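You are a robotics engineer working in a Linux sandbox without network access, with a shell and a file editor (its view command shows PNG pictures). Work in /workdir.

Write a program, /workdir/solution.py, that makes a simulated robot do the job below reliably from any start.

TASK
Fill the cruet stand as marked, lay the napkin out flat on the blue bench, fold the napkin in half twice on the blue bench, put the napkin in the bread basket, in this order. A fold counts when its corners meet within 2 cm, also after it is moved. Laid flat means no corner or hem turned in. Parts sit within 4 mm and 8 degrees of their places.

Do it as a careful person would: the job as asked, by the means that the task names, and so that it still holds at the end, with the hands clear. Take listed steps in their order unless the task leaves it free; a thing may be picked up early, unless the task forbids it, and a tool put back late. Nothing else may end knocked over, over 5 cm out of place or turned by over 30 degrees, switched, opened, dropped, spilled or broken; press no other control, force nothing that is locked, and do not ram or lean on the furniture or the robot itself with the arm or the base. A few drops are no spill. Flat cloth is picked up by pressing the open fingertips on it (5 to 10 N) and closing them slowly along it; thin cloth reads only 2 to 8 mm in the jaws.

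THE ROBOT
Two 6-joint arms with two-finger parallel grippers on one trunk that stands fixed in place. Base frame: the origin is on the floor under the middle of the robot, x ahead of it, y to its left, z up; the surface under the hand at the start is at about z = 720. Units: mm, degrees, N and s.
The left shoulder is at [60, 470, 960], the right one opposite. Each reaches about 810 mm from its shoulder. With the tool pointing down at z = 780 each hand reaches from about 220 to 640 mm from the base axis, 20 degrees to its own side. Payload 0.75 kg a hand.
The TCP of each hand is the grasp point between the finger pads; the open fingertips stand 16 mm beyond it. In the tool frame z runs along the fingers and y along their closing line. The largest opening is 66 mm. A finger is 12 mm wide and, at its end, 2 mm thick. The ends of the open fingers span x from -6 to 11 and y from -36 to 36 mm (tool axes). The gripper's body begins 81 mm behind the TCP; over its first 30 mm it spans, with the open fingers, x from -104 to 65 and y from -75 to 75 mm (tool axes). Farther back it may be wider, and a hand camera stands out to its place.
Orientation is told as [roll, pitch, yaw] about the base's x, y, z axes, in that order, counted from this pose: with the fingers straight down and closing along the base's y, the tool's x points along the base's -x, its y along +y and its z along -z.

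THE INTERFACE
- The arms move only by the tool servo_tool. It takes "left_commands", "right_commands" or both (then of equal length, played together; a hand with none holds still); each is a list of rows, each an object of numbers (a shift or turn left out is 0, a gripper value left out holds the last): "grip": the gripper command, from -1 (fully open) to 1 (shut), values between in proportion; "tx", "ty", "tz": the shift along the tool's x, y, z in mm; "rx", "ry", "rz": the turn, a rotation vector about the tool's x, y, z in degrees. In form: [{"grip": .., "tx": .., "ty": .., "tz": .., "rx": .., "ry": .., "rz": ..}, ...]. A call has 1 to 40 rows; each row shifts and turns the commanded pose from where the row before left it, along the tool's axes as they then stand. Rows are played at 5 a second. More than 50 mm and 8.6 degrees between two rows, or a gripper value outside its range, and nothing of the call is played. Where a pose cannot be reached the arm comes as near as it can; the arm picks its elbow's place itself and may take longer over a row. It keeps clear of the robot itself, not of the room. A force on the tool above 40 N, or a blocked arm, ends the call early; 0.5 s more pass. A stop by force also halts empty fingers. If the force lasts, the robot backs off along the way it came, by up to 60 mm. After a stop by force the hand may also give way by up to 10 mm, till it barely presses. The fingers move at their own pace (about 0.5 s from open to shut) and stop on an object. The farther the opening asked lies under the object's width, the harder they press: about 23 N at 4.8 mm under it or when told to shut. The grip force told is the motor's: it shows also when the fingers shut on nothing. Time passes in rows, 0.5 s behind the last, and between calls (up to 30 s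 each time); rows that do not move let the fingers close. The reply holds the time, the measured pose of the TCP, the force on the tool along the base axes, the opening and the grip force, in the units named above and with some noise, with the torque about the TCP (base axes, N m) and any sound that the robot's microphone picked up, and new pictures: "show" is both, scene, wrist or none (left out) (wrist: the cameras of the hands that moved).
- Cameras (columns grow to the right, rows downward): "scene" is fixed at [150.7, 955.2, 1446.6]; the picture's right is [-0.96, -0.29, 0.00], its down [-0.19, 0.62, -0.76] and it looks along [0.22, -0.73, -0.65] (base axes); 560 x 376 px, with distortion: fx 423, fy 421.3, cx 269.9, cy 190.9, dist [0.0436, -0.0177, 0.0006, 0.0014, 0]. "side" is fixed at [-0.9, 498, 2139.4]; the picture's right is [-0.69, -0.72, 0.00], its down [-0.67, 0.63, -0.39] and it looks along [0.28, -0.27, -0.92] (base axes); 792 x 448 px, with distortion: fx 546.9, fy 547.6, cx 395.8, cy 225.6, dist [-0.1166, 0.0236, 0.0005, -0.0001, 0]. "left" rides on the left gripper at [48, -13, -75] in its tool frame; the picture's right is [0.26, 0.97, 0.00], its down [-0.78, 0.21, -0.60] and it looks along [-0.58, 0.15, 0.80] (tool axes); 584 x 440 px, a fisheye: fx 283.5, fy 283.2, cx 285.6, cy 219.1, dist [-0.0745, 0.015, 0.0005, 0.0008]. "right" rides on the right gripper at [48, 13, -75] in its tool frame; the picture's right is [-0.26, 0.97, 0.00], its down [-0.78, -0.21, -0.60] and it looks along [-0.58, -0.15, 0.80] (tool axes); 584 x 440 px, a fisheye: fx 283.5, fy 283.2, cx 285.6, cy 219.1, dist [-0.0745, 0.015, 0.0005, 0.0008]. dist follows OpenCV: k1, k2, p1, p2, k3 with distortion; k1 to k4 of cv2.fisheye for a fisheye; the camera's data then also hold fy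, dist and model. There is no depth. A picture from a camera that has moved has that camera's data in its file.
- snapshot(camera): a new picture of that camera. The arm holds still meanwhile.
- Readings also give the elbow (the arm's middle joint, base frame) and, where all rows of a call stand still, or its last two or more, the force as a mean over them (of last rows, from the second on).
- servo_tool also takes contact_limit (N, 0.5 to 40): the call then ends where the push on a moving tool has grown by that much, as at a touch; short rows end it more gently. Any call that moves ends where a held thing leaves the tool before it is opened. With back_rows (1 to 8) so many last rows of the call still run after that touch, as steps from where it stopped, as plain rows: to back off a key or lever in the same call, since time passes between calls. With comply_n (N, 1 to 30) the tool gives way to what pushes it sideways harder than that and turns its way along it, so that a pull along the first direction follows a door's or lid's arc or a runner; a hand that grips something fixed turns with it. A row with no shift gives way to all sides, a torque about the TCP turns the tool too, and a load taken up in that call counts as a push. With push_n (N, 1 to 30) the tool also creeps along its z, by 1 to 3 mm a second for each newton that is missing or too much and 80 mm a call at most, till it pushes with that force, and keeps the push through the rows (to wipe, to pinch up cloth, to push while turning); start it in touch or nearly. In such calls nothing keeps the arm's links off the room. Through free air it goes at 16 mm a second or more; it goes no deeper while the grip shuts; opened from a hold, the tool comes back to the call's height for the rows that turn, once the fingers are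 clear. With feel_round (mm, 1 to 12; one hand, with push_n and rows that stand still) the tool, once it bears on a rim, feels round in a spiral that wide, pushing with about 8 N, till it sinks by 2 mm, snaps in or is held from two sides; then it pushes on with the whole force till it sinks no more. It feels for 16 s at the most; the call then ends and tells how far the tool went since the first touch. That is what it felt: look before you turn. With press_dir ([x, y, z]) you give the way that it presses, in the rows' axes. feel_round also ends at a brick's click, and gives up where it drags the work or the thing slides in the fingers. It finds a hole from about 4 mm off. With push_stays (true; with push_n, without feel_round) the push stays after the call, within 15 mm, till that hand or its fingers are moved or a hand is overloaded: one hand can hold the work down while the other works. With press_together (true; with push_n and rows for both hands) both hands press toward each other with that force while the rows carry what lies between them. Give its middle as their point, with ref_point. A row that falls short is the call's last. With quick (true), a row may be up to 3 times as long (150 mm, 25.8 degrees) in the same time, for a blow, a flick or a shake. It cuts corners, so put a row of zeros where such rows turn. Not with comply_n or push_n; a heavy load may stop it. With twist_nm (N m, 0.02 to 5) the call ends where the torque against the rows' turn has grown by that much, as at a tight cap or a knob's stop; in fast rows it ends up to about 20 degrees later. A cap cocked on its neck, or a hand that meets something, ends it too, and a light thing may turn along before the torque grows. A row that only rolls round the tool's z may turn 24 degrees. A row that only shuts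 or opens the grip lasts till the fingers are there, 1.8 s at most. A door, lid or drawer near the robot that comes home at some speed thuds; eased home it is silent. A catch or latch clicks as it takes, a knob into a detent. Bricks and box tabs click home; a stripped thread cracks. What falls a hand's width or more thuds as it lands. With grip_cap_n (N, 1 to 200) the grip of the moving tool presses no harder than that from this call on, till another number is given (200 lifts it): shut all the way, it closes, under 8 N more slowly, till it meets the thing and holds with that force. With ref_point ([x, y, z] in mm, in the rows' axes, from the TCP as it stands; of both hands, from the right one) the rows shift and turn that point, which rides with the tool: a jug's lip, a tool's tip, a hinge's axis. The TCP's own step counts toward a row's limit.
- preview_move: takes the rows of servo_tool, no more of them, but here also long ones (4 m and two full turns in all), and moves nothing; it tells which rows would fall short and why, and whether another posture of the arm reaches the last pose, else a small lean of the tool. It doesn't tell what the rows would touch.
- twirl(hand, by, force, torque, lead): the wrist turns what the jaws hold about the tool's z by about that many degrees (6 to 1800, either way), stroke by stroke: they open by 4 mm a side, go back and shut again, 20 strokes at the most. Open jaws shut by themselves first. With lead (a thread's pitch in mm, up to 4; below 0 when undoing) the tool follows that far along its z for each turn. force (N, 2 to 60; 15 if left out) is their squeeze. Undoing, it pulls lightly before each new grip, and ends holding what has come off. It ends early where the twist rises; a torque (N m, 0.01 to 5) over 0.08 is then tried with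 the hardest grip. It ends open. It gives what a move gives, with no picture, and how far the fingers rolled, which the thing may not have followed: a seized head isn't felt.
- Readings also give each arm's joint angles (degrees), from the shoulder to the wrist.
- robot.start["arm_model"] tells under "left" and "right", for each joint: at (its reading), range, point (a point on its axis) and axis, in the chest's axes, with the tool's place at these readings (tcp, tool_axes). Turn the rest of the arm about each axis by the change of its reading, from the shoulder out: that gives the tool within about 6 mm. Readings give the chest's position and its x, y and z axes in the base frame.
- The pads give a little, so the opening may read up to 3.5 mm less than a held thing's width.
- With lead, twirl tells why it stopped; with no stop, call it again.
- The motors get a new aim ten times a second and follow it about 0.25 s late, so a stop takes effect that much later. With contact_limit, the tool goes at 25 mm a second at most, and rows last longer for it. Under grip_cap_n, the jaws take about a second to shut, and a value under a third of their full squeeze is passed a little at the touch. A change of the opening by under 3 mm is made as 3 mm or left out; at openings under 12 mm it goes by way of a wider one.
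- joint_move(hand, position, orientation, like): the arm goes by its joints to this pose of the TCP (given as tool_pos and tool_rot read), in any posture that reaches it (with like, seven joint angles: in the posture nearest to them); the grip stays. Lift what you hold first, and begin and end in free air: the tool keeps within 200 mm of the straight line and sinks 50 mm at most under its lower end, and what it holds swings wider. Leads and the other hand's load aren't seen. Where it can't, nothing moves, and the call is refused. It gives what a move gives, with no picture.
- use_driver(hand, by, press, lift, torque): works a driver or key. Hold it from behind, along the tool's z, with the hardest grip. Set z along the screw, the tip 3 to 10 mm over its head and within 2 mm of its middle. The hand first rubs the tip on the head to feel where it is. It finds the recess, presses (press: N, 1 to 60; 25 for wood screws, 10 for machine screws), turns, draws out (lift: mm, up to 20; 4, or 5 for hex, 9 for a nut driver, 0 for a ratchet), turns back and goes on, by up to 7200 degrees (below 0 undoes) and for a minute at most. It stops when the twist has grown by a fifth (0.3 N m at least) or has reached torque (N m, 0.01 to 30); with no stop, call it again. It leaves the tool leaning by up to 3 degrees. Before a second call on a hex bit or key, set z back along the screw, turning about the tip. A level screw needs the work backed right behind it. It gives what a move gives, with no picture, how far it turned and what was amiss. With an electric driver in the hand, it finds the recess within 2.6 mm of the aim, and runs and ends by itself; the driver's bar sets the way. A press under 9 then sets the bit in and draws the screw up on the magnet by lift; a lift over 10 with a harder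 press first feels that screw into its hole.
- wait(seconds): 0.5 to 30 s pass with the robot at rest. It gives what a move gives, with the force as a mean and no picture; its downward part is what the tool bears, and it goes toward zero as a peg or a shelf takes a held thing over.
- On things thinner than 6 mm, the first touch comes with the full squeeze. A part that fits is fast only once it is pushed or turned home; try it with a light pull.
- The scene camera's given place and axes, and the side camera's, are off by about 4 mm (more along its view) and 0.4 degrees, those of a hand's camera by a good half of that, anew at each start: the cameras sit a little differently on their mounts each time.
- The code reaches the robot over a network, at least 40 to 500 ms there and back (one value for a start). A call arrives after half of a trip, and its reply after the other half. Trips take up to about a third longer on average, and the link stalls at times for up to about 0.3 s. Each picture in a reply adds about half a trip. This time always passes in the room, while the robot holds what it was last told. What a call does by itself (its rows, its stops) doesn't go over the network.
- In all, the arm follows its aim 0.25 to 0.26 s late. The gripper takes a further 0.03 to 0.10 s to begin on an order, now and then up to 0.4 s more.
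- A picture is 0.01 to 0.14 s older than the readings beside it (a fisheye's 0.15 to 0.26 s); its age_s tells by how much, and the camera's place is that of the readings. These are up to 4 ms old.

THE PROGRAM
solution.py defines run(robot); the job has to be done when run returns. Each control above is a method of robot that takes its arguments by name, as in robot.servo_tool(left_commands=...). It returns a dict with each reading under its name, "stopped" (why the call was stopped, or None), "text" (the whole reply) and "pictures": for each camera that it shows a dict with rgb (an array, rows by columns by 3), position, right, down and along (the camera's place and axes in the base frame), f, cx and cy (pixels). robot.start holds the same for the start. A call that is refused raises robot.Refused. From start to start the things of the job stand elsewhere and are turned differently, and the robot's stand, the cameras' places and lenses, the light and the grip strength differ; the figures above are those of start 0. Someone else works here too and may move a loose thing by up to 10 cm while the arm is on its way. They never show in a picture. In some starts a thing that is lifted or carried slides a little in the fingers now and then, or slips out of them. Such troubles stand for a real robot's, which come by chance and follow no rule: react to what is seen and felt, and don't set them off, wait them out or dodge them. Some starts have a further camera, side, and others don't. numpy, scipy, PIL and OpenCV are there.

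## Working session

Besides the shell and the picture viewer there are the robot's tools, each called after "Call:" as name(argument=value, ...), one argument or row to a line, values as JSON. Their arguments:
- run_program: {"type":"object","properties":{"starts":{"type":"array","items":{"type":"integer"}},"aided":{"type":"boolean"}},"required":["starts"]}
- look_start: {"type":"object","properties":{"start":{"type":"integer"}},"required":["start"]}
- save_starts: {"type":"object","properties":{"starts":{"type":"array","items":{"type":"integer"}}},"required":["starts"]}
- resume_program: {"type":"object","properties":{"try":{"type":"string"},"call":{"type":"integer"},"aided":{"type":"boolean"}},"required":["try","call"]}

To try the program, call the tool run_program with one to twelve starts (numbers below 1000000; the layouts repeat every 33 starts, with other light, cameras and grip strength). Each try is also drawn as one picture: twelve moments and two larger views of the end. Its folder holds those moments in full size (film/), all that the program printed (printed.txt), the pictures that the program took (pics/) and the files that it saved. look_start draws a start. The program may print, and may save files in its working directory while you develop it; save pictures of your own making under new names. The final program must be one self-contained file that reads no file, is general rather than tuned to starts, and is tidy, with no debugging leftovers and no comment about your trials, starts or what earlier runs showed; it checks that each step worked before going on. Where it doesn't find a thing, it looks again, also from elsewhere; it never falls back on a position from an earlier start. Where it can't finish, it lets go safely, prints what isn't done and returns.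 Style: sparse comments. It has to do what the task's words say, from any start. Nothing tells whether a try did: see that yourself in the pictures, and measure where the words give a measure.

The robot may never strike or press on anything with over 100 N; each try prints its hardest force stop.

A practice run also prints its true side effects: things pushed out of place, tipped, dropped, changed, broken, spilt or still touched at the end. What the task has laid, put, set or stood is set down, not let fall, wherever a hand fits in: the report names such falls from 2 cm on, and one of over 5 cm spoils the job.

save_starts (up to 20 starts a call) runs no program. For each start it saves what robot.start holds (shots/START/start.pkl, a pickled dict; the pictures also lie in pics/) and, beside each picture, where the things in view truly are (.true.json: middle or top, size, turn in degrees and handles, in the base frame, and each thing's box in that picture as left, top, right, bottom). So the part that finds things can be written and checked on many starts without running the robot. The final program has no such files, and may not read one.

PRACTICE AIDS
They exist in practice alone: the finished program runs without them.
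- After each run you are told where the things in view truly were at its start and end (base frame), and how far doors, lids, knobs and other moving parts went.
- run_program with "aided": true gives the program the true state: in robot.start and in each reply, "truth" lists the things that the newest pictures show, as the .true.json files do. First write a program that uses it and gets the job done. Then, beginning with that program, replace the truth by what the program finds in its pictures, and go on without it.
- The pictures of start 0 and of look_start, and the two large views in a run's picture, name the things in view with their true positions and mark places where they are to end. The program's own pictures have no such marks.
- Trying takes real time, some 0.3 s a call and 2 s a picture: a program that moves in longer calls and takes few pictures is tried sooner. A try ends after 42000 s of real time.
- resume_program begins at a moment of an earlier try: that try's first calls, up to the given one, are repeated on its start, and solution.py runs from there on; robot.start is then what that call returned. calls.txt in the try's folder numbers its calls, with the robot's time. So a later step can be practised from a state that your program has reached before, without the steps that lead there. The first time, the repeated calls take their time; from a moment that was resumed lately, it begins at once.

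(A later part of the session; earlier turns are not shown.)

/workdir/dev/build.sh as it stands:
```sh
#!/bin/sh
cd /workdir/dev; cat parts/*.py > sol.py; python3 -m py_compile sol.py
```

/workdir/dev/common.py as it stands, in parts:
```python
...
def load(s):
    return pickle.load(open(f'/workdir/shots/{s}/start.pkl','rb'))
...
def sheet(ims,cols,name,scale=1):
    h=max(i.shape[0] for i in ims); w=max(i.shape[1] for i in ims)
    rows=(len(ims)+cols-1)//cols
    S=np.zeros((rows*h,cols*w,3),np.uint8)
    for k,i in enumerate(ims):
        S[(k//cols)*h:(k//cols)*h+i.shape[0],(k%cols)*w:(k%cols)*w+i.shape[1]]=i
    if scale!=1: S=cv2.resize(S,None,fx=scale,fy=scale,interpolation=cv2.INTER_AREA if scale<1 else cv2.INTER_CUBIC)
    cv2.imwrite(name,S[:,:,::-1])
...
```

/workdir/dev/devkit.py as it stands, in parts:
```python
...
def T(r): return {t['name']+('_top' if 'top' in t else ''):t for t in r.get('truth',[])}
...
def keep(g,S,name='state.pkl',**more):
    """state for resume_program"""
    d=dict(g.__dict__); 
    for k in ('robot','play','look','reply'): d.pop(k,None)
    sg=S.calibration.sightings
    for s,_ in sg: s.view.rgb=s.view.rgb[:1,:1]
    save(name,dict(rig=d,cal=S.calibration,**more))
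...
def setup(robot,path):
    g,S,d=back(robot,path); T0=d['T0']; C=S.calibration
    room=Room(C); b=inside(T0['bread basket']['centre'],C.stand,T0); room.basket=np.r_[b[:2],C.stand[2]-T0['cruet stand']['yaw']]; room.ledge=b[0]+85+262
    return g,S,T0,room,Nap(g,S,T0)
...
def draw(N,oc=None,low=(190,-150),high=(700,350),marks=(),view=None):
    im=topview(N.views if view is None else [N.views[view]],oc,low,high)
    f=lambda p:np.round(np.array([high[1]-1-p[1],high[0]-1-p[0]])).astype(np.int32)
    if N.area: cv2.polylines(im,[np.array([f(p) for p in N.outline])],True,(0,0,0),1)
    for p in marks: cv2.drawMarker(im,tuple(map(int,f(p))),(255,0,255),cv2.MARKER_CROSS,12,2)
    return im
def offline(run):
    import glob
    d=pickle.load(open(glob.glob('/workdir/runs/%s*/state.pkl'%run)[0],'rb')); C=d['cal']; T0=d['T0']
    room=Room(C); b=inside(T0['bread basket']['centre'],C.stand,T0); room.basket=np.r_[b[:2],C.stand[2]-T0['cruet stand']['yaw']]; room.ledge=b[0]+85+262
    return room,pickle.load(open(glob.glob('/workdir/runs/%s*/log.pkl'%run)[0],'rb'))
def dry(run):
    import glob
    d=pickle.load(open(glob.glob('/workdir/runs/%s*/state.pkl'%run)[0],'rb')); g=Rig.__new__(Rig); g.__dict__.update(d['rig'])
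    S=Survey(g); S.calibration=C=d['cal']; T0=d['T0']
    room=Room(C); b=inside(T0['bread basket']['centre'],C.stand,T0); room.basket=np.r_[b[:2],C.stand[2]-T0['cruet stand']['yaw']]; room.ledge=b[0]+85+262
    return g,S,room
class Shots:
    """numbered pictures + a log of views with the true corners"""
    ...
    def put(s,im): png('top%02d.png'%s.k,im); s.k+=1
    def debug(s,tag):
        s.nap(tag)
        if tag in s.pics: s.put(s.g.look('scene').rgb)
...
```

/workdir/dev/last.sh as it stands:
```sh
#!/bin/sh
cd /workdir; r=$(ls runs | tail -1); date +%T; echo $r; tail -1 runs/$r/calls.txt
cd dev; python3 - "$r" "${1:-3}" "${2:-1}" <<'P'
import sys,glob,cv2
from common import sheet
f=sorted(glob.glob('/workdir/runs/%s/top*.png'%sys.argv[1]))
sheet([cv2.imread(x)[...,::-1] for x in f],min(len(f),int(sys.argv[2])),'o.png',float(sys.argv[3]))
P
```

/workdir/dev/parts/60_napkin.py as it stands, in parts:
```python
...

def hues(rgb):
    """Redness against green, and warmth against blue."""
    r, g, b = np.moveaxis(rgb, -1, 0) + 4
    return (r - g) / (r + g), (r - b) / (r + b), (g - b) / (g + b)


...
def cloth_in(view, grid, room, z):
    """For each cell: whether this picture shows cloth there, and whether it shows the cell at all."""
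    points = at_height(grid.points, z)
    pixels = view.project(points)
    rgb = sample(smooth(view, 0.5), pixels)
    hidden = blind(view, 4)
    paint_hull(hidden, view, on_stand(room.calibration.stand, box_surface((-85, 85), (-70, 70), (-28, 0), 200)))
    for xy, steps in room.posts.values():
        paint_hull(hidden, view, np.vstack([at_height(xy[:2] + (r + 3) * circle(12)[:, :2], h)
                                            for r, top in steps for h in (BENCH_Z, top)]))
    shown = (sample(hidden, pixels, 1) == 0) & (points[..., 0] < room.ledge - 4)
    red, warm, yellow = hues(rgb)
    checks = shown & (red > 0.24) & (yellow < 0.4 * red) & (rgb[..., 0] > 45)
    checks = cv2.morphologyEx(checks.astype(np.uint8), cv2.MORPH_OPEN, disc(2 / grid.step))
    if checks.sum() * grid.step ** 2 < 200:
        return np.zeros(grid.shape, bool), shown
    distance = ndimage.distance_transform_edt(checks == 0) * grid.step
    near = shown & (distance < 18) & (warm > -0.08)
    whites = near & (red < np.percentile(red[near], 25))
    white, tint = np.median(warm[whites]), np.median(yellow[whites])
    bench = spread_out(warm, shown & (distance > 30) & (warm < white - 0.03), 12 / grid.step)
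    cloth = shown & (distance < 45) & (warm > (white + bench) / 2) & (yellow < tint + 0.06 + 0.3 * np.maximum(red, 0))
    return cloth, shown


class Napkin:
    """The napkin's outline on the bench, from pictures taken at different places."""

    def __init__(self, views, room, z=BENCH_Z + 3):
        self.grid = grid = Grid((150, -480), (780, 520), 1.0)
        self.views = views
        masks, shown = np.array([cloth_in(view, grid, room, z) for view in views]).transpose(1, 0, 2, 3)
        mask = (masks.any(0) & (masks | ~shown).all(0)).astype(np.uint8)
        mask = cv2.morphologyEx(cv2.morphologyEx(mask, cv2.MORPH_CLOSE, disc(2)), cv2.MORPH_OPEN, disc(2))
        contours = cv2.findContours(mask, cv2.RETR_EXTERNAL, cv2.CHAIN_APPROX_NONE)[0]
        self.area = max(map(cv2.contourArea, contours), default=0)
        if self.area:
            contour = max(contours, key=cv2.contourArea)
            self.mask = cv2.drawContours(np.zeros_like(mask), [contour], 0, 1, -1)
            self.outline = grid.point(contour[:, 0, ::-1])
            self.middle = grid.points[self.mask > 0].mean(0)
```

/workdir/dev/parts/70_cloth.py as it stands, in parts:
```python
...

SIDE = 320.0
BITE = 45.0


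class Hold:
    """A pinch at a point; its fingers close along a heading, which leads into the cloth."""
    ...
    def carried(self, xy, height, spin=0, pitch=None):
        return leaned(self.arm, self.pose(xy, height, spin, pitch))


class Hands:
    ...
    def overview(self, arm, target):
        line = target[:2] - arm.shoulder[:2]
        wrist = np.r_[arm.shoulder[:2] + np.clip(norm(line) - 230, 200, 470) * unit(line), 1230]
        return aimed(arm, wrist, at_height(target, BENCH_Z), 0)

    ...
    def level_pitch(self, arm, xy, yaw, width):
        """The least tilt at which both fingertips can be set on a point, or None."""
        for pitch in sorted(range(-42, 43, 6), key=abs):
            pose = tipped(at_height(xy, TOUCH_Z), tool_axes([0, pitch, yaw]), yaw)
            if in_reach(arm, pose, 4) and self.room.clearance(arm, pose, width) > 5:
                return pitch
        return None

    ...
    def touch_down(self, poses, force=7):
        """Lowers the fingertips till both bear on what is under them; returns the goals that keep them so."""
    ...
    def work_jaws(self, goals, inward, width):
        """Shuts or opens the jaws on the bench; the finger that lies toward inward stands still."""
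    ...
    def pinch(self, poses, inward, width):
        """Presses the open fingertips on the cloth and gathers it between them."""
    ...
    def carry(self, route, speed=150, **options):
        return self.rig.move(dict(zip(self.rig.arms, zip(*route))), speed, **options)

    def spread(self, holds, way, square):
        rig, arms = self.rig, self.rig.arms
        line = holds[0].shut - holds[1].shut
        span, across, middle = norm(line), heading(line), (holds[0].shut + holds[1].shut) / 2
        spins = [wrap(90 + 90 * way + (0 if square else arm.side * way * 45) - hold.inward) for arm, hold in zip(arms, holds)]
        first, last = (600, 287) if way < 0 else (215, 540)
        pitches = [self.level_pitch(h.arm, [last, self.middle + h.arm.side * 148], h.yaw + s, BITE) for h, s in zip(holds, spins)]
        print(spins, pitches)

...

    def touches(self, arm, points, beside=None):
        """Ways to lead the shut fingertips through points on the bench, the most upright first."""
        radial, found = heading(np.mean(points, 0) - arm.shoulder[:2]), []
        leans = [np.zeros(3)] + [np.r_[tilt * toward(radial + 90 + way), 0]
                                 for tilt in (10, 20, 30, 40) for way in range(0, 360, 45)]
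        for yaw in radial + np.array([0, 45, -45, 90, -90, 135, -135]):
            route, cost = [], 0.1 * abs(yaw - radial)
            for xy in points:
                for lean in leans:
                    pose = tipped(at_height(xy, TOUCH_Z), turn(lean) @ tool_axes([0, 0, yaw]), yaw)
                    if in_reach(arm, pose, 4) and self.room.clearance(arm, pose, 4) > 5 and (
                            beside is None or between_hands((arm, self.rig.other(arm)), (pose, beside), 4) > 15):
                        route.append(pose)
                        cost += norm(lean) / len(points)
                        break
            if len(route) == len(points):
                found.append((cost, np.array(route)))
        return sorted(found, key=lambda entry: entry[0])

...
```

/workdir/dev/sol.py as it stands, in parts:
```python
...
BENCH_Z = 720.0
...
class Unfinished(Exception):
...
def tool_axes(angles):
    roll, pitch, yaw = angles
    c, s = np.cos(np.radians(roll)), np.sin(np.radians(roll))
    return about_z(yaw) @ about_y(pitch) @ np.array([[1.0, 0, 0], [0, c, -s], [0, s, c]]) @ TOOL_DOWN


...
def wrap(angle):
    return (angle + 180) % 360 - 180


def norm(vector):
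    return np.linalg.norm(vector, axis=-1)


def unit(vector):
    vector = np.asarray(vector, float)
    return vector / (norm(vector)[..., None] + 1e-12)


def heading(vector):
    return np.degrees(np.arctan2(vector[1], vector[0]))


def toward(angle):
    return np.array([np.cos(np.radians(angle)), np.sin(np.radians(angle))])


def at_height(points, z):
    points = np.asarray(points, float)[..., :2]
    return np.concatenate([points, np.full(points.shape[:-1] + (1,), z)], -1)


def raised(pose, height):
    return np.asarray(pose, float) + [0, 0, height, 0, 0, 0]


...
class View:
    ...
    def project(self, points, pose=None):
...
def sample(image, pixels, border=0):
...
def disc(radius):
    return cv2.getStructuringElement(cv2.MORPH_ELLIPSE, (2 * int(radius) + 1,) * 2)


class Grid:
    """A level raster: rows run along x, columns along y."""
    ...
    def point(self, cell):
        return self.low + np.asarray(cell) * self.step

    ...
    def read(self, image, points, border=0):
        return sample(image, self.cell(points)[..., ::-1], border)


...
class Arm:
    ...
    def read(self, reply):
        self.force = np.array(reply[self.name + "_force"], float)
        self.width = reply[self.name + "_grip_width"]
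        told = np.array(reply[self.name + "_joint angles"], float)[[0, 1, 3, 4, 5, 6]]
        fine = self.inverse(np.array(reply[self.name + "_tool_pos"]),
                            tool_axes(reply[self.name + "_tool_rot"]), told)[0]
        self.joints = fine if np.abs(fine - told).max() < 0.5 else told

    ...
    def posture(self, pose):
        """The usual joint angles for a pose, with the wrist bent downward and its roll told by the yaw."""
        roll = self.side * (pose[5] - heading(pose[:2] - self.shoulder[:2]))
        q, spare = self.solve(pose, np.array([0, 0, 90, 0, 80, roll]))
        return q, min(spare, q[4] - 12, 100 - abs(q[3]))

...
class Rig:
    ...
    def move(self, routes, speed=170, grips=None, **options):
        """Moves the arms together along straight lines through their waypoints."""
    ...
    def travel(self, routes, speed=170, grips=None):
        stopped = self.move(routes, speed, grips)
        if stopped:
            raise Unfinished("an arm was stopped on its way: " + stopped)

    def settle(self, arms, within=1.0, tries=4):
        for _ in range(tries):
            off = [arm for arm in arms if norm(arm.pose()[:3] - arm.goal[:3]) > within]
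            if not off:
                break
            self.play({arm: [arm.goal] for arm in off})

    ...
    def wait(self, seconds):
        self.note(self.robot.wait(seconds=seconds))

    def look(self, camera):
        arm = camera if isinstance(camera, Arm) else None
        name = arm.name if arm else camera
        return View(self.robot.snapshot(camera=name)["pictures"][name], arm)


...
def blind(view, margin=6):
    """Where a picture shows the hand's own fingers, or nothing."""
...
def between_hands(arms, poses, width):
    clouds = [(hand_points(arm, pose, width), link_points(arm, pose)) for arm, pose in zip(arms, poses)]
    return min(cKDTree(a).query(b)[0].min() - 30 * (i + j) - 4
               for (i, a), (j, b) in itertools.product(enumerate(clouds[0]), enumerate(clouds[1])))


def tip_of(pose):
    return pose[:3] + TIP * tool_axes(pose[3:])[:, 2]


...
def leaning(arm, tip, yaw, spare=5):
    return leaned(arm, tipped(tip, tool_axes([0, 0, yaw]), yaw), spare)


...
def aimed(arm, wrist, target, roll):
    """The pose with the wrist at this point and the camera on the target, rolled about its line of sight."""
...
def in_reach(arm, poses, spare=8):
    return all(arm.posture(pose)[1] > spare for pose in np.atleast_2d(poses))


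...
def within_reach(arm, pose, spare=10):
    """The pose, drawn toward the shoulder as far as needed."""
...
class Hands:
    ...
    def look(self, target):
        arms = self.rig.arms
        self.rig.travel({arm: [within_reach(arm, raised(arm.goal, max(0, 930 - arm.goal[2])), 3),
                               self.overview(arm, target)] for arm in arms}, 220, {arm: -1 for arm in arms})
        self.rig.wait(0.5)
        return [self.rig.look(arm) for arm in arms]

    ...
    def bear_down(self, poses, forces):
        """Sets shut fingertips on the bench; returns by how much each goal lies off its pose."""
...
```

Call:
resume_program(
  try="047_start0",
  call=269,
  aided=true,
)

```text
start 0: the program crashed; ended at 398 s after 23 calls; force stops 0; side effects: none; picture: runs/048_start0/film.png
truly, at the start (base frame, mm): cruet stand middle [320.0, 361.0, 798.0], turned -67.0 degrees; oil flask middle [430.0, 620.0, 783.0], turned -153.0 degrees; vinegar flask middle [584.0, 507.0, 783.0], turned 114.0 degrees; salt shaker middle [603.0, 321.0, 752.0], turned -137.0 degrees; pepper shaker middle [499.0, 333.0, 752.0], turned 139.0 degrees; toothpick pot middle [489.0, 464.0, 753.0], turned 77.0 degrees; napkin middle [479.0, 103.0, 743.0], its own corners [[418.0, 142.0, 724.0], [473.0, 30.0, 730.0], [584.0, 75.0, 725.0], [467.0, 248.0, 722.0]], 25% lying open; blue bench top [440.0, 110.0, 720.0], turned -90.0 degrees; bread basket top [355.0, -210.0, 726.0], turned -90.0 degrees; bread basket middle [355.0, -210.0, 735.0], turned -90.0 degrees
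truly, at the end (base frame, mm): cruet stand middle [320.0, 361.0, 798.0], turned -67.0 degrees; oil flask middle [430.0, 620.0, 783.0], turned -153.0 degrees; vinegar flask middle [584.0, 507.0, 783.0], turned 114.0 degrees; salt shaker middle [603.0, 321.0, 752.0], turned -137.0 degrees; pepper shaker middle [499.0, 333.0, 752.0], turned 139.0 degrees; toothpick pot middle [489.0, 464.0, 753.0], turned 77.0 degrees; napkin middle [396.0, 122.0, 723.0], its own corners [[562.0, -19.0, 726.0], [245.0, -31.0, 722.0], [239.0, 259.0, 726.0], [544.0, 276.0, 721.0]], 85% lying open; blue bench top [440.0, 110.0, 720.0], turned -90.0 degrees; bread basket top [355.0, -210.0, 726.0], turned -90.0 degrees; bread basket middle [355.0, -210.0, 735.0], turned -90.0 degrees
iron [[340.  135.  741.    0.    0.   -6.2]
 [238.4 235.7 740.   14.4  14.   -4.4]] [430.4   7.2 740.8   7.1  -7.1  51.9]
    [(array([428.4,  14.6, 726.9]), array([-5.3, -4.7, 11.8])), (array([240.7, 230.4, 728.8]), array([ 3.9, -2.2, 10.4]))]
free [[549, -56, 724], [233, -25, 721], [200, 238, 726], [499, 233, 721]] 0.81 738.0 
iron [[440.  135.  741.    0.    0.  -32.6]
 [552.  247.  741.    0.    0.  -32.6]] [350.   10.  741.    0.    0.  193.9]
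    [(array([352.5,  12.8, 726.2]), array([-3. , -5.5, 11.3])), (array([550.1, 245.3, 725.7]), array([-9. ,  1.3,  7.7]))]
free [[559, -24, 726], [242, -29, 722], [243, 261, 726], [548, 271, 721]] 0.85 737.0 
Traceback (most recent call last):
  File "solution.py", line 7, in run
    H.iron(R,((340,30),(235,-72)),(430,150)); shot()
    ~~~~~~^^^^^^^^^^^^^^^^^^^^^^^^^^^^^^^^^^
  File "/workdir/dev/sol.py", line 1120, in iron
    _, route, held = min(pairs, key=lambda pair: pair[0])
                     ~~~^^^^^^^^^^^^^^^^^^^^^^^^^^^^^^^^^
ValueError: min() iterable argument is empty
```

```bash
cd /workdir; dev/last.sh 2 1.2
```

```text
18:57:51
048_start0
292 398.4 s snapshot
```

View /workdir/dev/o.png

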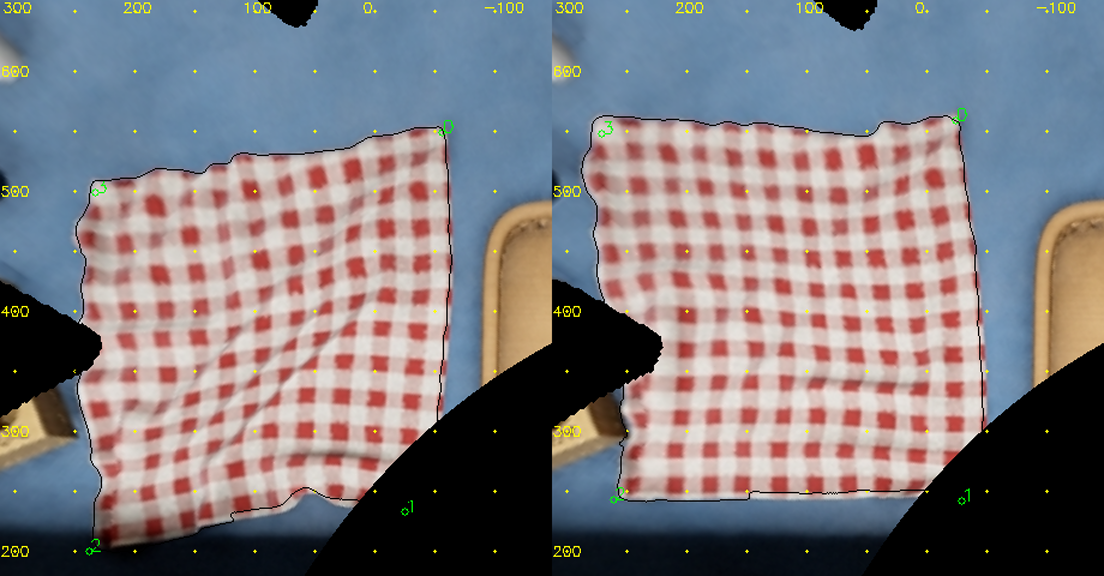

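```bash
cd /workdir; cd dev; python3 - <<'E'
p='parts/60_napkin.py'; s=open(p).read()
s=s[:s.index('class Napkin:')]
s=s.replace("        return np.zeros(grid.shape, bool), shown\n","        return np.zeros(grid.shape, bool), shown, red\n").replace("    return cloth, shown\n","    return cloth, shown, red\n")
s=s.replace('def hues(rgb):','SIDE = 320.0\nCHECK = 32.0\n\n\ndef hues(rgb):')
s+='''class Corner:
    """A tip of the outline; trueness tells how well it and its checks match a flat corner of the napkin."""

    def __init__(self, napkin, index):
        outline = napkin.outline
        self.tip = outline[index]
        near = napkin.inner[norm(napkin.inner - self.tip) < 55]
        self.inward = heading(near.mean(0) - self.tip)
        self.opening = len(near) * 9 / (np.pi * 55 ** 2) * 360
        fits = [self.match(napkin, self.inward + turned) for turned in range(-16, 17, 4)]
        self.trueness, point, inward = max(fits, key=lambda fit: fit[0])
        if self.trueness > 0.55:
            self.tip, self.inward = point, inward

    def match(self, napkin, inward):
        axes = np.array([toward(inward - 45), toward(inward + 45)])
        steps = np.arange(-27, 80, 2.0)
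        points = self.tip + np.stack(np.meshgrid(steps, steps, indexing="ij"), -1) @ axes
        cloth, red = (napkin.grid.read(image, points) for image in (napkin.mask.astype(np.float32), napkin.red))
        u, v = np.meshgrid(*[np.arange(-15, 64, 2.0)] * 2, indexing="ij")
        inside = ((u > 0) & (v > 0)).astype(np.float32)
        total = lambda image, weight: cv2.matchTemplate(image, weight.astype(np.float32), cv2.TM_CCORR)
        wrong = (inside.sum() - total(cloth, inside) + total(cloth, 1 - inside)) / inside.sum()
        spread = np.sqrt(np.maximum(total(red ** 2, inside) - total(red, inside) ** 2 / inside.sum(), 1e-3))
        checks = sum(np.abs(total(red, unit((inside * np.sin(2 * np.pi * w / CHECK)).ravel()).reshape(u.shape)))
                     for w in (u, v)) / spread / np.sqrt(2)
        score = checks - 2 * wrong
        cell = np.array(np.unravel_index(np.argmax(score), score.shape))
        return score.max(), self.tip + (2 * cell - 12) @ axes, inward


class Napkin:
    """The napkin's outline on the bench, from pictures taken at different places."""

    def __init__(self, views, room, z=BENCH_Z + 3):
        self.grid = grid = Grid((150, -480), (780, 520), 1.0)
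        self.views = views
        masks, shown, reds = map(np.array, zip(*(cloth_in(view, grid, room, z) for view in views)))
        mask = (masks.any(0) & (masks | ~shown).all(0)).astype(np.uint8)
        mask = cv2.morphologyEx(cv2.morphologyEx(mask, cv2.MORPH_CLOSE, disc(2)), cv2.MORPH_OPEN, disc(2))
        contours = cv2.findContours(mask, cv2.RETR_EXTERNAL, cv2.CHAIN_APPROX_NONE)[0]
        self.area = max(map(cv2.contourArea, contours), default=0)
        if self.area:
            contour = max(contours, key=cv2.contourArea)
            self.mask = cv2.drawContours(np.zeros_like(mask), [contour], 0, 1, -1)
            self.outline = grid.point(contour[:, 0, ::-1])
            self.inner = grid.points[::3, ::3][self.mask[::3, ::3] > 0]
            self.middle = self.inner.mean(0)
            nearness = shown / np.array([norm(at_height(grid.points, z) - view.position) ** 6 for view in views])
            self.red = ((reds * nearness).sum(0) / (nearness.sum(0) + 1e-30)).astype(np.float32)

    @functools.cached_property
    def corners(self):
        kernel = disc(28).astype(np.float32)
        filled = self.grid.read(cv2.filter2D(self.mask.astype(np.float32), -1, kernel / kernel.sum()), self.outline)
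        tips = (filled < 0.42) & (filled <= ndimage.minimum_filter1d(filled, 61, mode="wrap"))
        return [Corner(self, index) for index in np.flatnonzero(tips & ~np.roll(tips, 1))]
'''
open(p,'w').write(s)
p='parts/70_cloth.py'; s=open(p).read(); s=s.replace("SIDE = 320.0\n",""); open(p,'w').write(s)
p='devkit.py'; s=open(p).read()
s=s.replace("    for p in marks:","""    if N.area:
        for c in N.corners:
            cv2.line(im,tuple(map(int,f(c.tip))),tuple(map(int,f(c.tip+38*toward(c.inward)))),(255,0,255),2)
            cv2.putText(im,'%d/%d'%(100*c.trueness,c.opening),tuple(map(int,f(c.tip-22*toward(c.inward))+[-22,4])),0,.45,(255,255,255),1)
    for p in marks:""")
open(p,'w').write(s)
E
./build.sh; cat > e1.py <<'E'
from devkit import *
from common import sheet
import time,glob
ims=[]; room,_=offline('033')
for r in ('021','029','032','033','047','048'):
    log=pickle.load(open(glob.glob('/workdir/runs/%s*/log.pkl'%r)[0],'rb')); log=log[-1] if isinstance(log,list) else log
    t=time.time(); N=Napkin(log['views'],room); N.corners; print(time.time()-t,[(c.tip.round(),round(c.trueness,2)) for c in N.corners])
    ims.append(draw(N,log['oc'],low=(180,-130),high=(620,320),view=1))
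sheet(ims,3,'o.png',1)
E
python3 e1.py
```

```text
0.5225396156311035 [(array([268., -46.]), np.float64(0.59)), (array([579., -82.]), np.float64(0.5)), (array([594., 185.]), np.float64(-0.16)), (array([562., 224.]), np.float64(-0.39)), (array([370., 203.]), np.float64(0.09))]
0.4951050281524658 [(array([282.,  93.]), np.float64(-0.08)), (array([276., -27.]), np.float64(0.06)), (array([585.,  10.]), np.float64(0.64)), (array([524., 292.]), np.float64(0.25)), (array([369., 255.]), np.float64(0.01)), (array([323., 213.]), np.float64(-0.07)), (array([285., 155.]), np.float64(-0.04))]
0.46129941940307617 [(array([258., -67.]), np.float64(0.32)), (array([566., -73.]), np.float64(0.55)), (array([562., 126.]), np.float64(-0.3)), (array([555., 168.]), np.float64(-0.08)), (array([501., 230.]), np.float64(-0.07)), (array([274., 201.]), np.float64(0.07))]
0.4796144962310791 [(array([244., -35.]), np.float64(0.43)), (array([361., -60.]), np.float64(-0.34)), (array([552., -78.]), np.float64(0.37)), (array([562., -16.]), np.float64(-0.31)), (array([579., 226.]), np.float64(0.43)), (array([262., 259.]), np.float64(0.46))]
0.5194103717803955 [(array([238., 139.]), np.float64(-0.27)), (array([241., -57.]), np.float64(0.28)), (array([549., -81.]), np.float64(0.69)), (array([545., 231.]), np.float64(0.29)), (array([512., 249.]), np.float64(-0.09)), (array([304., 227.]), np.float64(-0.35)), (array([235., 228.]), np.float64(0.37))]
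0.49767255783081055 [(array([259., -42.]), np.float64(0.47)), (array([558., -26.]), np.float64(0.52)), (array([558.,  36.]), np.float64(-0.38)), (array([561., 275.]), np.float64(0.38)), (array([515., 288.]), np.float64(-0.18)), (array([245., 256.]), np.float64(0.5))]
```

View /workdir/dev/o.png

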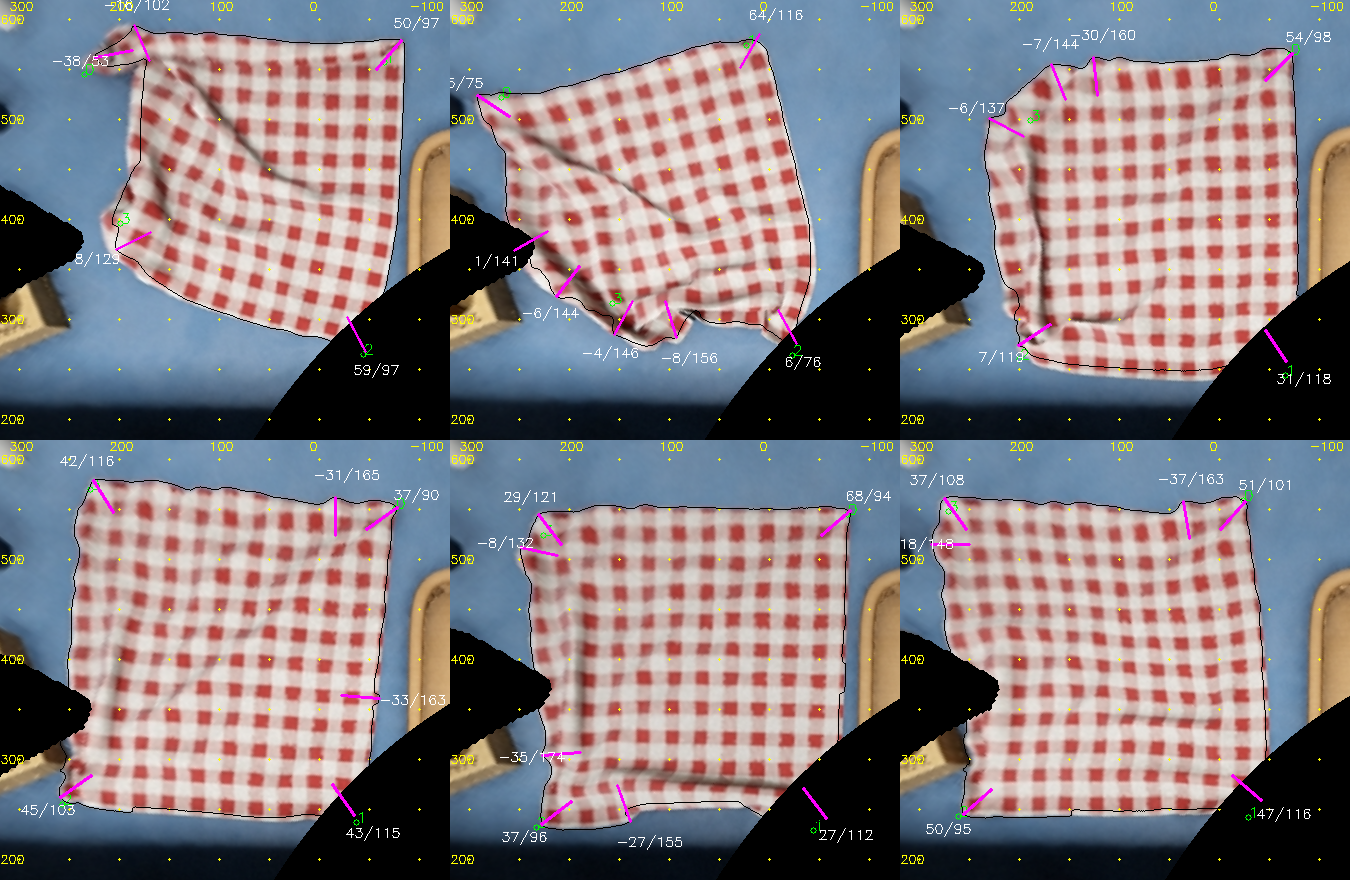

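```bash
cd /workdir/dev; cat > e3.py <<'E'
from devkit import *
g,S,room=dry('033'); room,log=offline('033'); V=log['views']
def fake(arm,v,pose):
    w=copy.copy(v); R=tool_axes(pose[3:]); p0,r0=v.tool
    w.position=pose[:3]+R@r0.T@(v.position-p0); w.axes=R@r0.T@v.axes; return w
B=[blind(v,4) for v in V]
for yc in (130,30,-90):
  P=at_height(Grid((200,yc-190),(621,yc+191),20).points,722).reshape(-1,3)
  for arm,v,b in zip(g.arms,V,B):
    res=[]
    t=np.array([410,yc]); line=t-arm.shoulder[:2]
    for back,z,aim,roll in itertools.product((60,120,180,240),(1230,1300,1360,1420),(0,40,80,120),(0,45,-45)):
        wrist=np.r_[arm.shoulder[:2]+(norm(line)-back)*unit(line),z]
        pose=aimed(arm,wrist,at_height(t-aim*unit(line),720),roll)
        if not in_reach(arm,pose,8): continue
        w=fake(arm,v,pose); cov=(sample(b,w.project(P),1)==0).mean()
        res.append((round(cov,2),back,z,aim,roll,int(norm(w.position-np.r_[t,720])),pose[:3].round()))
    res.sort(key=lambda r:-(r[0]-r[5]/1500-r[1]/4000)); print(yc,arm.name); [print('  ',r) for r in res[:3]]
E
python3 e3.py
```

```text
130 left
   (np.float64(0.91), 60, 1300, 40, 0, 471, array([ 361.,  178., 1100.]))
   (np.float64(0.85), 60, 1230, 40, 0, 401, array([ 364.,  175., 1030.]))
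   (np.float64(0.89), 60, 1300, 0, 0, 466, array([ 371.,  168., 1100.]))
130 right
   (np.float64(0.88), 180, 1230, 40, 0, 430, array([ 340.,    9., 1034.]))
   (np.float64(0.87), 180, 1230, 0, 0, 424, array([ 346.,   21., 1038.]))
   (np.float64(0.9), 240, 1230, 40, 0, 452, array([ 319.,  -26., 1039.]))
30 left
   (np.float64(0.96), 120, 1360, 40, -45, 538, array([ 331.,   93., 1163.]))
   (np.float64(0.85), 60, 1230, 40, 0, 401, array([ 370.,   80., 1030.]))
   (np.float64(0.95), 120, 1360, 0, -45, 536, array([ 339.,   84., 1164.]))
30 right
   (np.float64(0.91), 120, 1300, 40, 0, 481, array([ 348.,  -59., 1101.]))
   (np.float64(0.86), 120, 1230, 40, 0, 413, array([ 352.,  -53., 1031.]))
   (np.float64(0.86), 120, 1230, 80, -45, 416, array([ 372.,  -64., 1033.]))
-90 left
   (np.float64(0.94), 180, 1300, 80, -45, 497, array([ 314.,   24., 1104.]))
   (np.float64(0.96), 240, 1300, 40, -45, 514, array([ 298.,   49., 1112.]))
   (np.float64(0.93), 180, 1300, 40, -45, 494, array([ 321.,   13., 1107.]))
-90 right
   (np.float64(0.9), 60, 1300, 40, 0, 472, array([ 364., -140., 1100.]))
   (np.float64(0.85), 60, 1230, 40, 0, 403, array([ 367., -137., 1030.]))
   (np.float64(0.91), 120, 1300, 40, 0, 481, array([ 337., -170., 1101.]))
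```

```bash
cd /workdir/dev; python3 - <<'E'
p='parts/70_cloth.py'; s=open(p).read()
s=s.replace("""        wrist = np.r_[arm.shoulder[:2] + np.clip(norm(line) - 230, 200, 470) * unit(line), 1230]
        return aimed(arm, wrist, at_height(target, BENCH_Z), 0)""","""        radius = np.clip(norm(line) - 200, 220, 510)
        wrist = arm.shoulder + np.r_[radius * unit(line), min(330, np.sqrt(580 ** 2 - radius ** 2))]
        return aimed(arm, wrist, at_height(target[:2] - 50 * unit(line), BENCH_Z), 0)""")
a=s.index("    def spread(self"); b=s.index("    def touches(self")
s=s[:a]+'''    def bar(self, holds, middle, span, height, across=90, share=1):
        """Poses for both hands with their fingertips on a level line, by that share turned for laying."""
        return [hold.carried(np.asarray(middle) + hold.arm.side * span / 2 * toward(across), height, share * hold.spin,
                             hold.pitch + share * (hold.last_pitch - hold.pitch)) for hold in holds]

    def lay_route(self, holds, span, way):
        """From hanging to lying; it drags the hem a little where it first touches."""
        bar = lambda x, height: self.bar(holds, [x, self.middle], span, height)
        for last in range(575, 500, -15) if way > 0 else range(275, 340, 10):
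            pitches = [self.level_pitch(hold.arm, [last, self.middle + hold.arm.side * span / 2],
                                        hold.yaw + hold.spin, 25) for hold in holds]
            if None in pitches:
                continue
            for hold, pitch in zip(holds, pitches):
                hold.last_pitch = pitch
            for first in range(215, 260, 15) if way > 0 else range(625, 540, -15):
                route = [bar(first, HANG + 15), bar(first + way * 70, HANG - 28), bar(last, 10)]
                if self.fits(route):
                    return route
        return None

    def plan_spread(self, corners, way):
        arms = self.rig.arms
        options = [self.holds(arm, corner.tip + INSET * toward(corner.inward), corner.inward,
                              leeway=(0, 15, -15, 30, -30, 45, -45))[:6] for arm, corner in zip(arms, corners)]
        for pair in sorted(itertools.product(*options), key=lambda pair: pair[0][0] + pair[1][0]):
            holds = [hold for _, hold in pair]
            for hold, corner in zip(holds, corners):
                hold.spin = wrap(90 + 90 * way + hold.arm.side * way * 45 - corner.inward)
            if not (self.fits([[hold.pose(hold.point) for hold in holds]], BITE) and self.lay_route(holds, 234, way)):
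                continue
            line, middle = holds[0].shut - holds[1].shut, (holds[0].shut + holds[1].shut) / 2
            route = [self.bar(holds, middle + f * ([420, self.middle] - middle), norm(line) - 6 * f, 60 + 280 * f,
                              heading(line) + f * wrap(90 - heading(line)), f) for f in np.linspace(0, 1, 5)]
            if self.fits(route):
                return holds, route
        return None

    def stretch(self, holds, span):
        arms = self.rig.arms
        for want in np.arange(span + 6, 345, 12):
            stopped = self.carry([self.bar(holds, [420, self.middle], want, 340)], 60, pressing=True)
            span = norm(tip_of(arms[0].pose()) - tip_of(arms[1].pose()))
            if stopped or want - span > 5:
                break
        print("span", span.round(), want.round(), [arm.width for arm in arms])
        return span - 2

    def spread(self, holds, route, way):
        rig, arms = self.rig, self.rig.arms
        poses = {hold.arm: hold.pose(hold.point) for hold in holds}
        rig.travel({arm: [within_reach(arm, raised(pose, 180) + [0, 40 * arm.side, 0, 0, 0, 0], 4), raised(pose, 60)]
                    for arm, pose in poses.items()}, 220)
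        self.pinch(poses, {hold.arm: toward(hold.inward) for hold in holds}, BITE)
        self.carry(route[:1], 90)
        if min(arm.width for arm in arms) < 1.2:
            raise Unfinished("miss")
        self.carry(route[1:])
        span = self.stretch(holds, norm(holds[0].shut - holds[1].shut))
        lay = self.lay_route(holds, span, way)
        self.carry([[raised(pose, 20) for pose in lay[0]], lay[0]])
        rig.settle(arms, 4, 2)
        self.debug("start")
        self.carry(lay[1:], 120)
        self.debug("laid")
        goals = self.touch_down({arm: raised(pose, -10) for arm, pose in zip(arms, lay[-1])}, 4)
        self.work_jaws(goals, {hold.arm: toward(hold.inward + hold.spin) for hold in holds}, BITE + 4)
        rig.travel({arm: [within_reach(arm, raised(arm.pose(), 70), 3)] for arm in arms})

'''+s[b:]
s=s.replace("BITE = 45.0\n","BITE = 45.0\nINSET = 38.0\nHANG = 277.0\n")
open(p,'w').write(s)
E
./build.sh; cat > e1.py <<'E'
from devkit import *
import time,glob
g,S,room=dry('047'); H=Hands(g,S,room); H.middle=83; L,R=g.arms
log=pickle.load(open('/workdir/runs/047_start0/log.pkl','rb'))[-1]; N=Napkin(log['views'],room)
for way in (1,-1):
  cs=[max(N.corners,key=lambda c:(c.tip-N.middle)@[way,a.side]+60*c.trueness) for a in g.arms]; print([c.tip for c in cs])
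  t=time.time(); holds,route=H.plan_spread(cs,way); print(time.time()-t,[(h.yaw,h.pitch,h.spin,h.last_pitch) for h in holds]); print(np.array(H.lay_route(holds,234,way)))
o=[H.overview(a,np.array([400,83.])) for a in g.arms]; print(o,between_hands(g.arms,o,66),[a.posture(p)[1] for a,p in zip(g.arms,o)])
E
python3 e1.py
cat > ../solution.py <<'E'
import sys; sys.path.insert(0,'/workdir/dev')
from devkit import *
def run(robot):
    g,S,T0,room,nap=setup(robot,'047_start0'); L,R=g.arms; H=Hands(g,S,room); H.middle=83; shot=Shots(g,H,room,nap)
    N,oc=shot()
    for way in (1,-1,1):
        cs=[max(N.corners,key=lambda c:(c.tip-N.middle)@[way,a.side]+60*c.trueness) for a in g.arms]
        H.spread(*H.plan_spread(cs,way),way); N,oc=shot(); keep(g,S,T0=T0)
E
```

```text
[array([545., 231.]), array([549. , -81.1])]
0.10378360748291016 [(np.float64(-52.67528109413793), 0, np.float64(7.675281094137972), -6), (np.float64(41.080590176579385), -12, np.float64(3.919409823420608), -30)]
[[[ 213.8  201.2 1032.9    0.    -6.   -45. ]
  [ 209.3  -39.7 1030.9    0.   -30.    45. ]]

 [[ 283.8  201.2  989.9    0.    -6.   -45. ]
  [ 279.3  -39.7  987.9    0.   -30.    45. ]]

 [[ 573.8  201.2  750.9    0.    -6.   -45. ]
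  [ 569.3  -39.7  748.9    0.   -30.    45. ]]]
[array([235., 228.]), array([241., -57.])]
0.13204479217529297 [(np.float64(37.17245192536615), 0, np.float64(7.8275480746338815), 0), (np.float64(128.18204823453993), -6, np.float64(6.817951765460066), -6)]
[[[ 619.1  202.8 1031.6  -22.8   -7.8   46.6]
  [ 617.2  -42.1 1028.4  -44.5    0.9  137.1]]

 [[ 554.3  200.4  990.    -2.9   -0.8   45. ]
  [ 550.8  -40.   988.2  -27.    -3.7  137.3]]

 [[ 275.   200.   751.     0.     0.    45. ]
  [ 276.2  -35.2  750.9    0.    -6.   135. ]]]
[array([ 291.4,  206.6, 1093.6,    0. ,  -10.2,  -48.7]), array([ 313.9,  -57.1, 1093.6,    0. ,  -10.2,   58.4])] 68.73242234013932 [np.float64(37.95696248345942), np.float64(36.07338433063862)]
```

Call:
resume_program(
  try="047_start0",
  call=269,
  aided=true,
)

```text
start 0: the program ran to its end; ended at 477 s after 81 calls; force stops 0; side effects: none; picture: runs/049_start0/film.png
truly, at the start (base frame, mm): cruet stand middle [320.0, 361.0, 798.0], turned -67.0 degrees; oil flask middle [430.0, 620.0, 783.0], turned -153.0 degrees; vinegar flask middle [584.0, 507.0, 783.0], turned 114.0 degrees; salt shaker middle [603.0, 321.0, 752.0], turned -137.0 degrees; pepper shaker middle [499.0, 333.0, 752.0], turned 139.0 degrees; toothpick pot middle [489.0, 464.0, 753.0], turned 77.0 degrees; napkin middle [479.0, 103.0, 743.0], its own corners [[418.0, 142.0, 724.0], [473.0, 30.0, 730.0], [584.0, 75.0, 725.0], [467.0, 248.0, 722.0]], 25% lying open; blue bench top [440.0, 110.0, 720.0], turned -90.0 degrees; bread basket top [355.0, -210.0, 726.0], turned -90.0 degrees; bread basket middle [355.0, -210.0, 735.0], turned -90.0 degrees
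truly, at the end (base frame, mm): cruet stand middle [320.0, 361.0, 798.0], turned -67.0 degrees; oil flask middle [430.0, 620.0, 783.0], turned -153.0 degrees; vinegar flask middle [584.0, 507.0, 783.0], turned 114.0 degrees; salt shaker middle [603.0, 321.0, 752.0], turned -137.0 degrees; pepper shaker middle [499.0, 333.0, 752.0], turned 139.0 degrees; toothpick pot middle [489.0, 464.0, 753.0], turned 77.0 degrees; napkin middle [455.0, 87.0, 722.0], its own corners [[623.0, -77.0, 723.0], [299.0, -62.0, 721.0], [288.0, 250.0, 725.0], [598.0, 233.0, 721.0]], 95% lying open; blue bench top [440.0, 110.0, 720.0], turned -90.0 degrees; bread basket top [355.0, -211.0, 726.0], turned -90.0 degrees; bread basket middle [355.0, -211.0, 735.0], turned -90.0 degrees
free [[545, -78, 724], [229, -44, 721], [232, 233, 725], [524, 226, 721]] 0.85 742.0 
pinch [(2.1, array([494.5, 193.1, 730. ])), (1.7, array([510.5, -37.6, 732.5]))]
span 252.0 259.0 [1.9, 1.7]
start [[223, -58, 1005], [182, -50, 747], [179, 248, 738], [205, 213, 997]] 0.18 1032.0 
laid [[580, -65, 722], [288, -51, 723], [286, 243, 725], [555, 215, 724]] 0.89 747.0 
free [[623, -77, 721], [301, -58, 723], [296, 242, 724], [594, 220, 721]] 0.92 735.0 
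pinch [(1.7, array([347.8, 196.1, 731.1])), (2.1, array([354.1, -32.6, 730.2]))]
span 248.0 258.0 [1.9, 2.1]
start [[679, -72, 753], [620, -31, 992], [600, 184, 975], [615, 211, 757]] 0.16 1024.0 
laid [[553, -83, 722], [264, -33, 720], [257, 213, 721], [551, 219, 721]] 0.86 747.0 
free [[546, -86, 722], [222, -63, 723], [223, 238, 721], [547, 223, 721]] 0.93 736.0 
pinch [(2.1, array([507.3, 191.2, 726.3])), (1.7, array([510.1, -48.8, 728.9]))]
span 258.0 267.0 [2.1, 1.7]
start [[228, -46, 1014], [194, -39, 725], [202, 272, 744], [199, 231, 997]] 0.18 1033.0 
laid [[587, -50, 730], [288, -59, 721], [281, 255, 725], [556, 217, 720]] 0.92 748.0 
free [[619, -84, 723], [296, -61, 721], [291, 251, 725], [601, 227, 721]] 0.95 735.0
```

```bash
cd /workdir; dev/last.sh 2 1.1; grep -n snapshot runs/049_start0/calls.txt | tail -12 | tr '\n' ';'
```

```text
19:37:40
049_start0
350 476.5 s snapshot
297:297 400.4 s snapshot;298:298 400.5 s snapshot;312:312 423.5 s snapshot;314:314 428.1 s snapshot;324:324 441.8 s snapshot;325:325 441.9 s snapshot;326:326 441.9 s snapshot;340:340 462.2 s snapshot;342:342 466.9 s snapshot;348:348 476.4 s snapshot;349:349 476.4 s snapshot;350:350 476.5 s snapshot;
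```

View /workdir/dev/o.png

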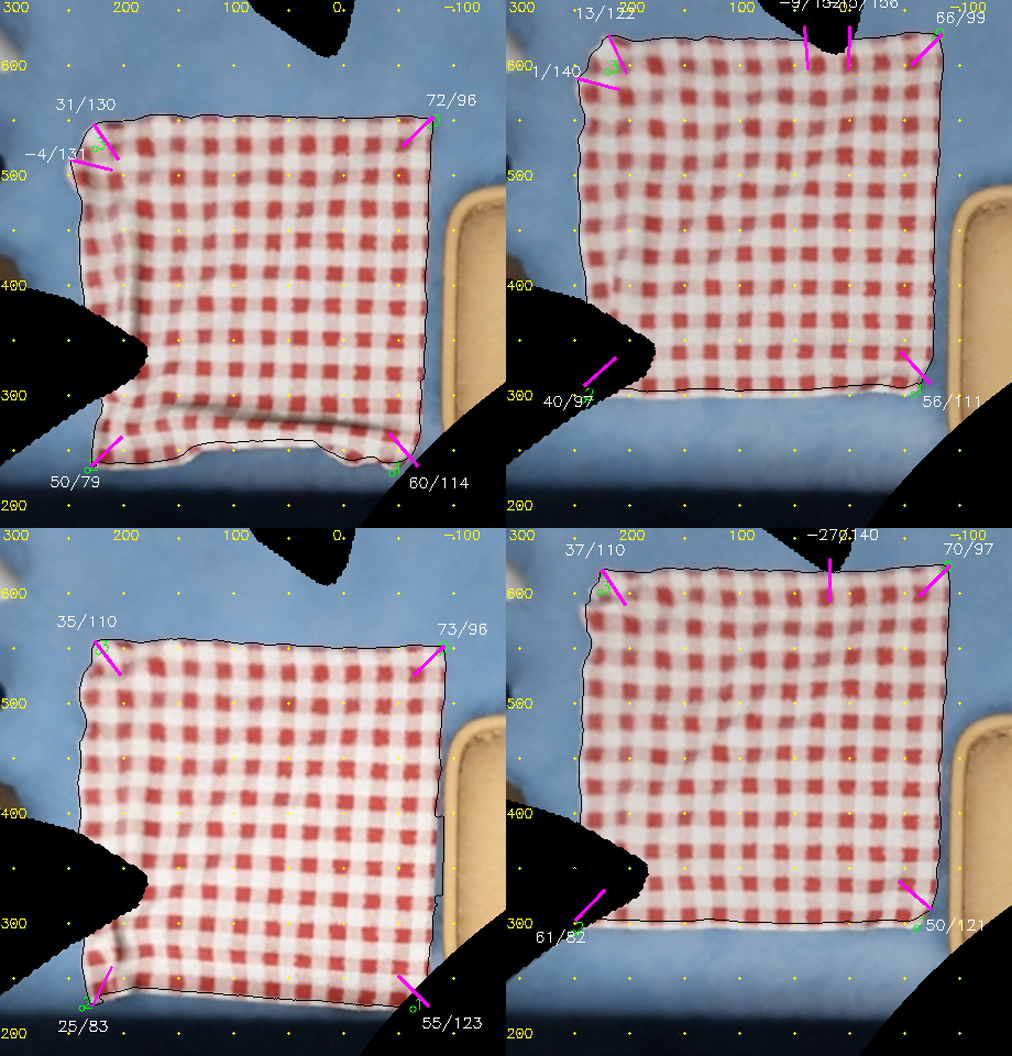

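```bash
cd /workdir; cat > solution.py <<'E'
import sys; sys.path.insert(0,'/workdir/dev')
from devkit import *
def run(robot):
    g,S,T0,room,nap=setup(robot,'049_start0'); L,R=g.arms; H=Hands(g,S,room); H.middle=83; shot=Shots(g,H,room,nap)
    jobs={L:(np.array([620,238.]),-135),R:(np.array([297,-77.]),45)}
    routes={a:H.touches(a,[p+d*toward(h) for d in (48,70,95)])[0][1] for a,(p,h) in jobs.items()}
    def close():
        g.travel({a:[within_reach(a,raised(leaning(a,np.r_[p-25*unit(p-a.shoulder[:2])*-1,725],heading(p-a.shoulder[:2])),70),4)] for a,(p,h) in jobs.items()},200,{L:-1,R:-1}); g.wait(.5)
        for a,(p,h) in jobs.items():
            v=g.look(a); u=v.project(np.r_[p,722]).astype(int); u=np.clip(u,90,[494,350]); shot.put(cv2.resize(v.rgb[u[1]-90:u[1]+90,u[0]-90:u[0]+90],None,fx=1.8,fy=1.8,interpolation=cv2.INTER_CUBIC))
    close()
    off=H.bear_down({a:r[0] for a,r in routes.items()},3)
    g.move({a:r[1:]+off[a] for a,r in routes.items()},50,pressing=True); nap('in')
    g.move({a:r[1::-1]+off[a] for a,r in routes.items()},50,pressing=True); nap('out')
    g.travel({a:[within_reach(a,raised(a.pose(),70),3)] for a in routes}); close(); nap('free'); keep(g,S,T0=T0)
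E
```

```text
(no output)
```

Call:
resume_program(
  try="049_start0",
  call=350,
  aided=true,
)

```text
start 0: the program ran to its end; ended at 494 s after 18 calls; force stops 0; side effects: none; picture: runs/050_start0/film.png
truly, at the start (base frame, mm): cruet stand middle [320.0, 361.0, 798.0], turned -67.0 degrees; oil flask middle [430.0, 620.0, 783.0], turned -153.0 degrees; vinegar flask middle [584.0, 507.0, 783.0], turned 114.0 degrees; salt shaker middle [603.0, 321.0, 752.0], turned -137.0 degrees; pepper shaker middle [499.0, 333.0, 752.0], turned 139.0 degrees; toothpick pot middle [489.0, 464.0, 753.0], turned 77.0 degrees; napkin middle [479.0, 103.0, 743.0], its own corners [[418.0, 142.0, 724.0], [473.0, 30.0, 730.0], [584.0, 75.0, 725.0], [467.0, 248.0, 722.0]], 25% lying open; blue bench top [440.0, 110.0, 720.0], turned -90.0 degrees; bread basket top [355.0, -210.0, 726.0], turned -90.0 degrees; bread basket middle [355.0, -210.0, 735.0], turned -90.0 degrees
truly, at the end (base frame, mm): cruet stand middle [320.0, 361.0, 798.0], turned -67.0 degrees; oil flask middle [430.0, 620.0, 783.0], turned -153.0 degrees; vinegar flask middle [584.0, 507.0, 783.0], turned 114.0 degrees; salt shaker middle [603.0, 321.0, 752.0], turned -137.0 degrees; pepper shaker middle [499.0, 333.0, 752.0], turned 139.0 degrees; toothpick pot middle [489.0, 464.0, 753.0], turned 77.0 degrees; napkin middle [456.0, 86.0, 722.0], its own corners [[623.0, -77.0, 722.0], [301.0, -63.0, 725.0], [289.0, 250.0, 725.0], [614.0, 232.0, 721.0]], 95% lying open; blue bench top [440.0, 110.0, 720.0], turned -90.0 degrees; bread basket top [355.0, -211.0, 726.0], turned -90.0 degrees; bread basket middle [355.0, -211.0, 735.0], turned -90.0 degrees; leaflet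 middle [827.0, 56.0, 903.0], turned -90.0 degrees
in [[619, -84, 722], [329, -30, 730], [292, 251, 725], [589, 202, 721]] 0.84 743.0 
out [[619, -84, 722], [298, -60, 729], [292, 251, 725], [617, 223, 721]] 0.94 736.0 
free [[619, -84, 722], [298, -62, 725], [292, 251, 725], [617, 226, 721]] 0.95 733.0
```

```bash
cd /workdir; dev/last.sh 4 1
```

```text
19:47:14
050_start0
368 493.5 s snapshot
```

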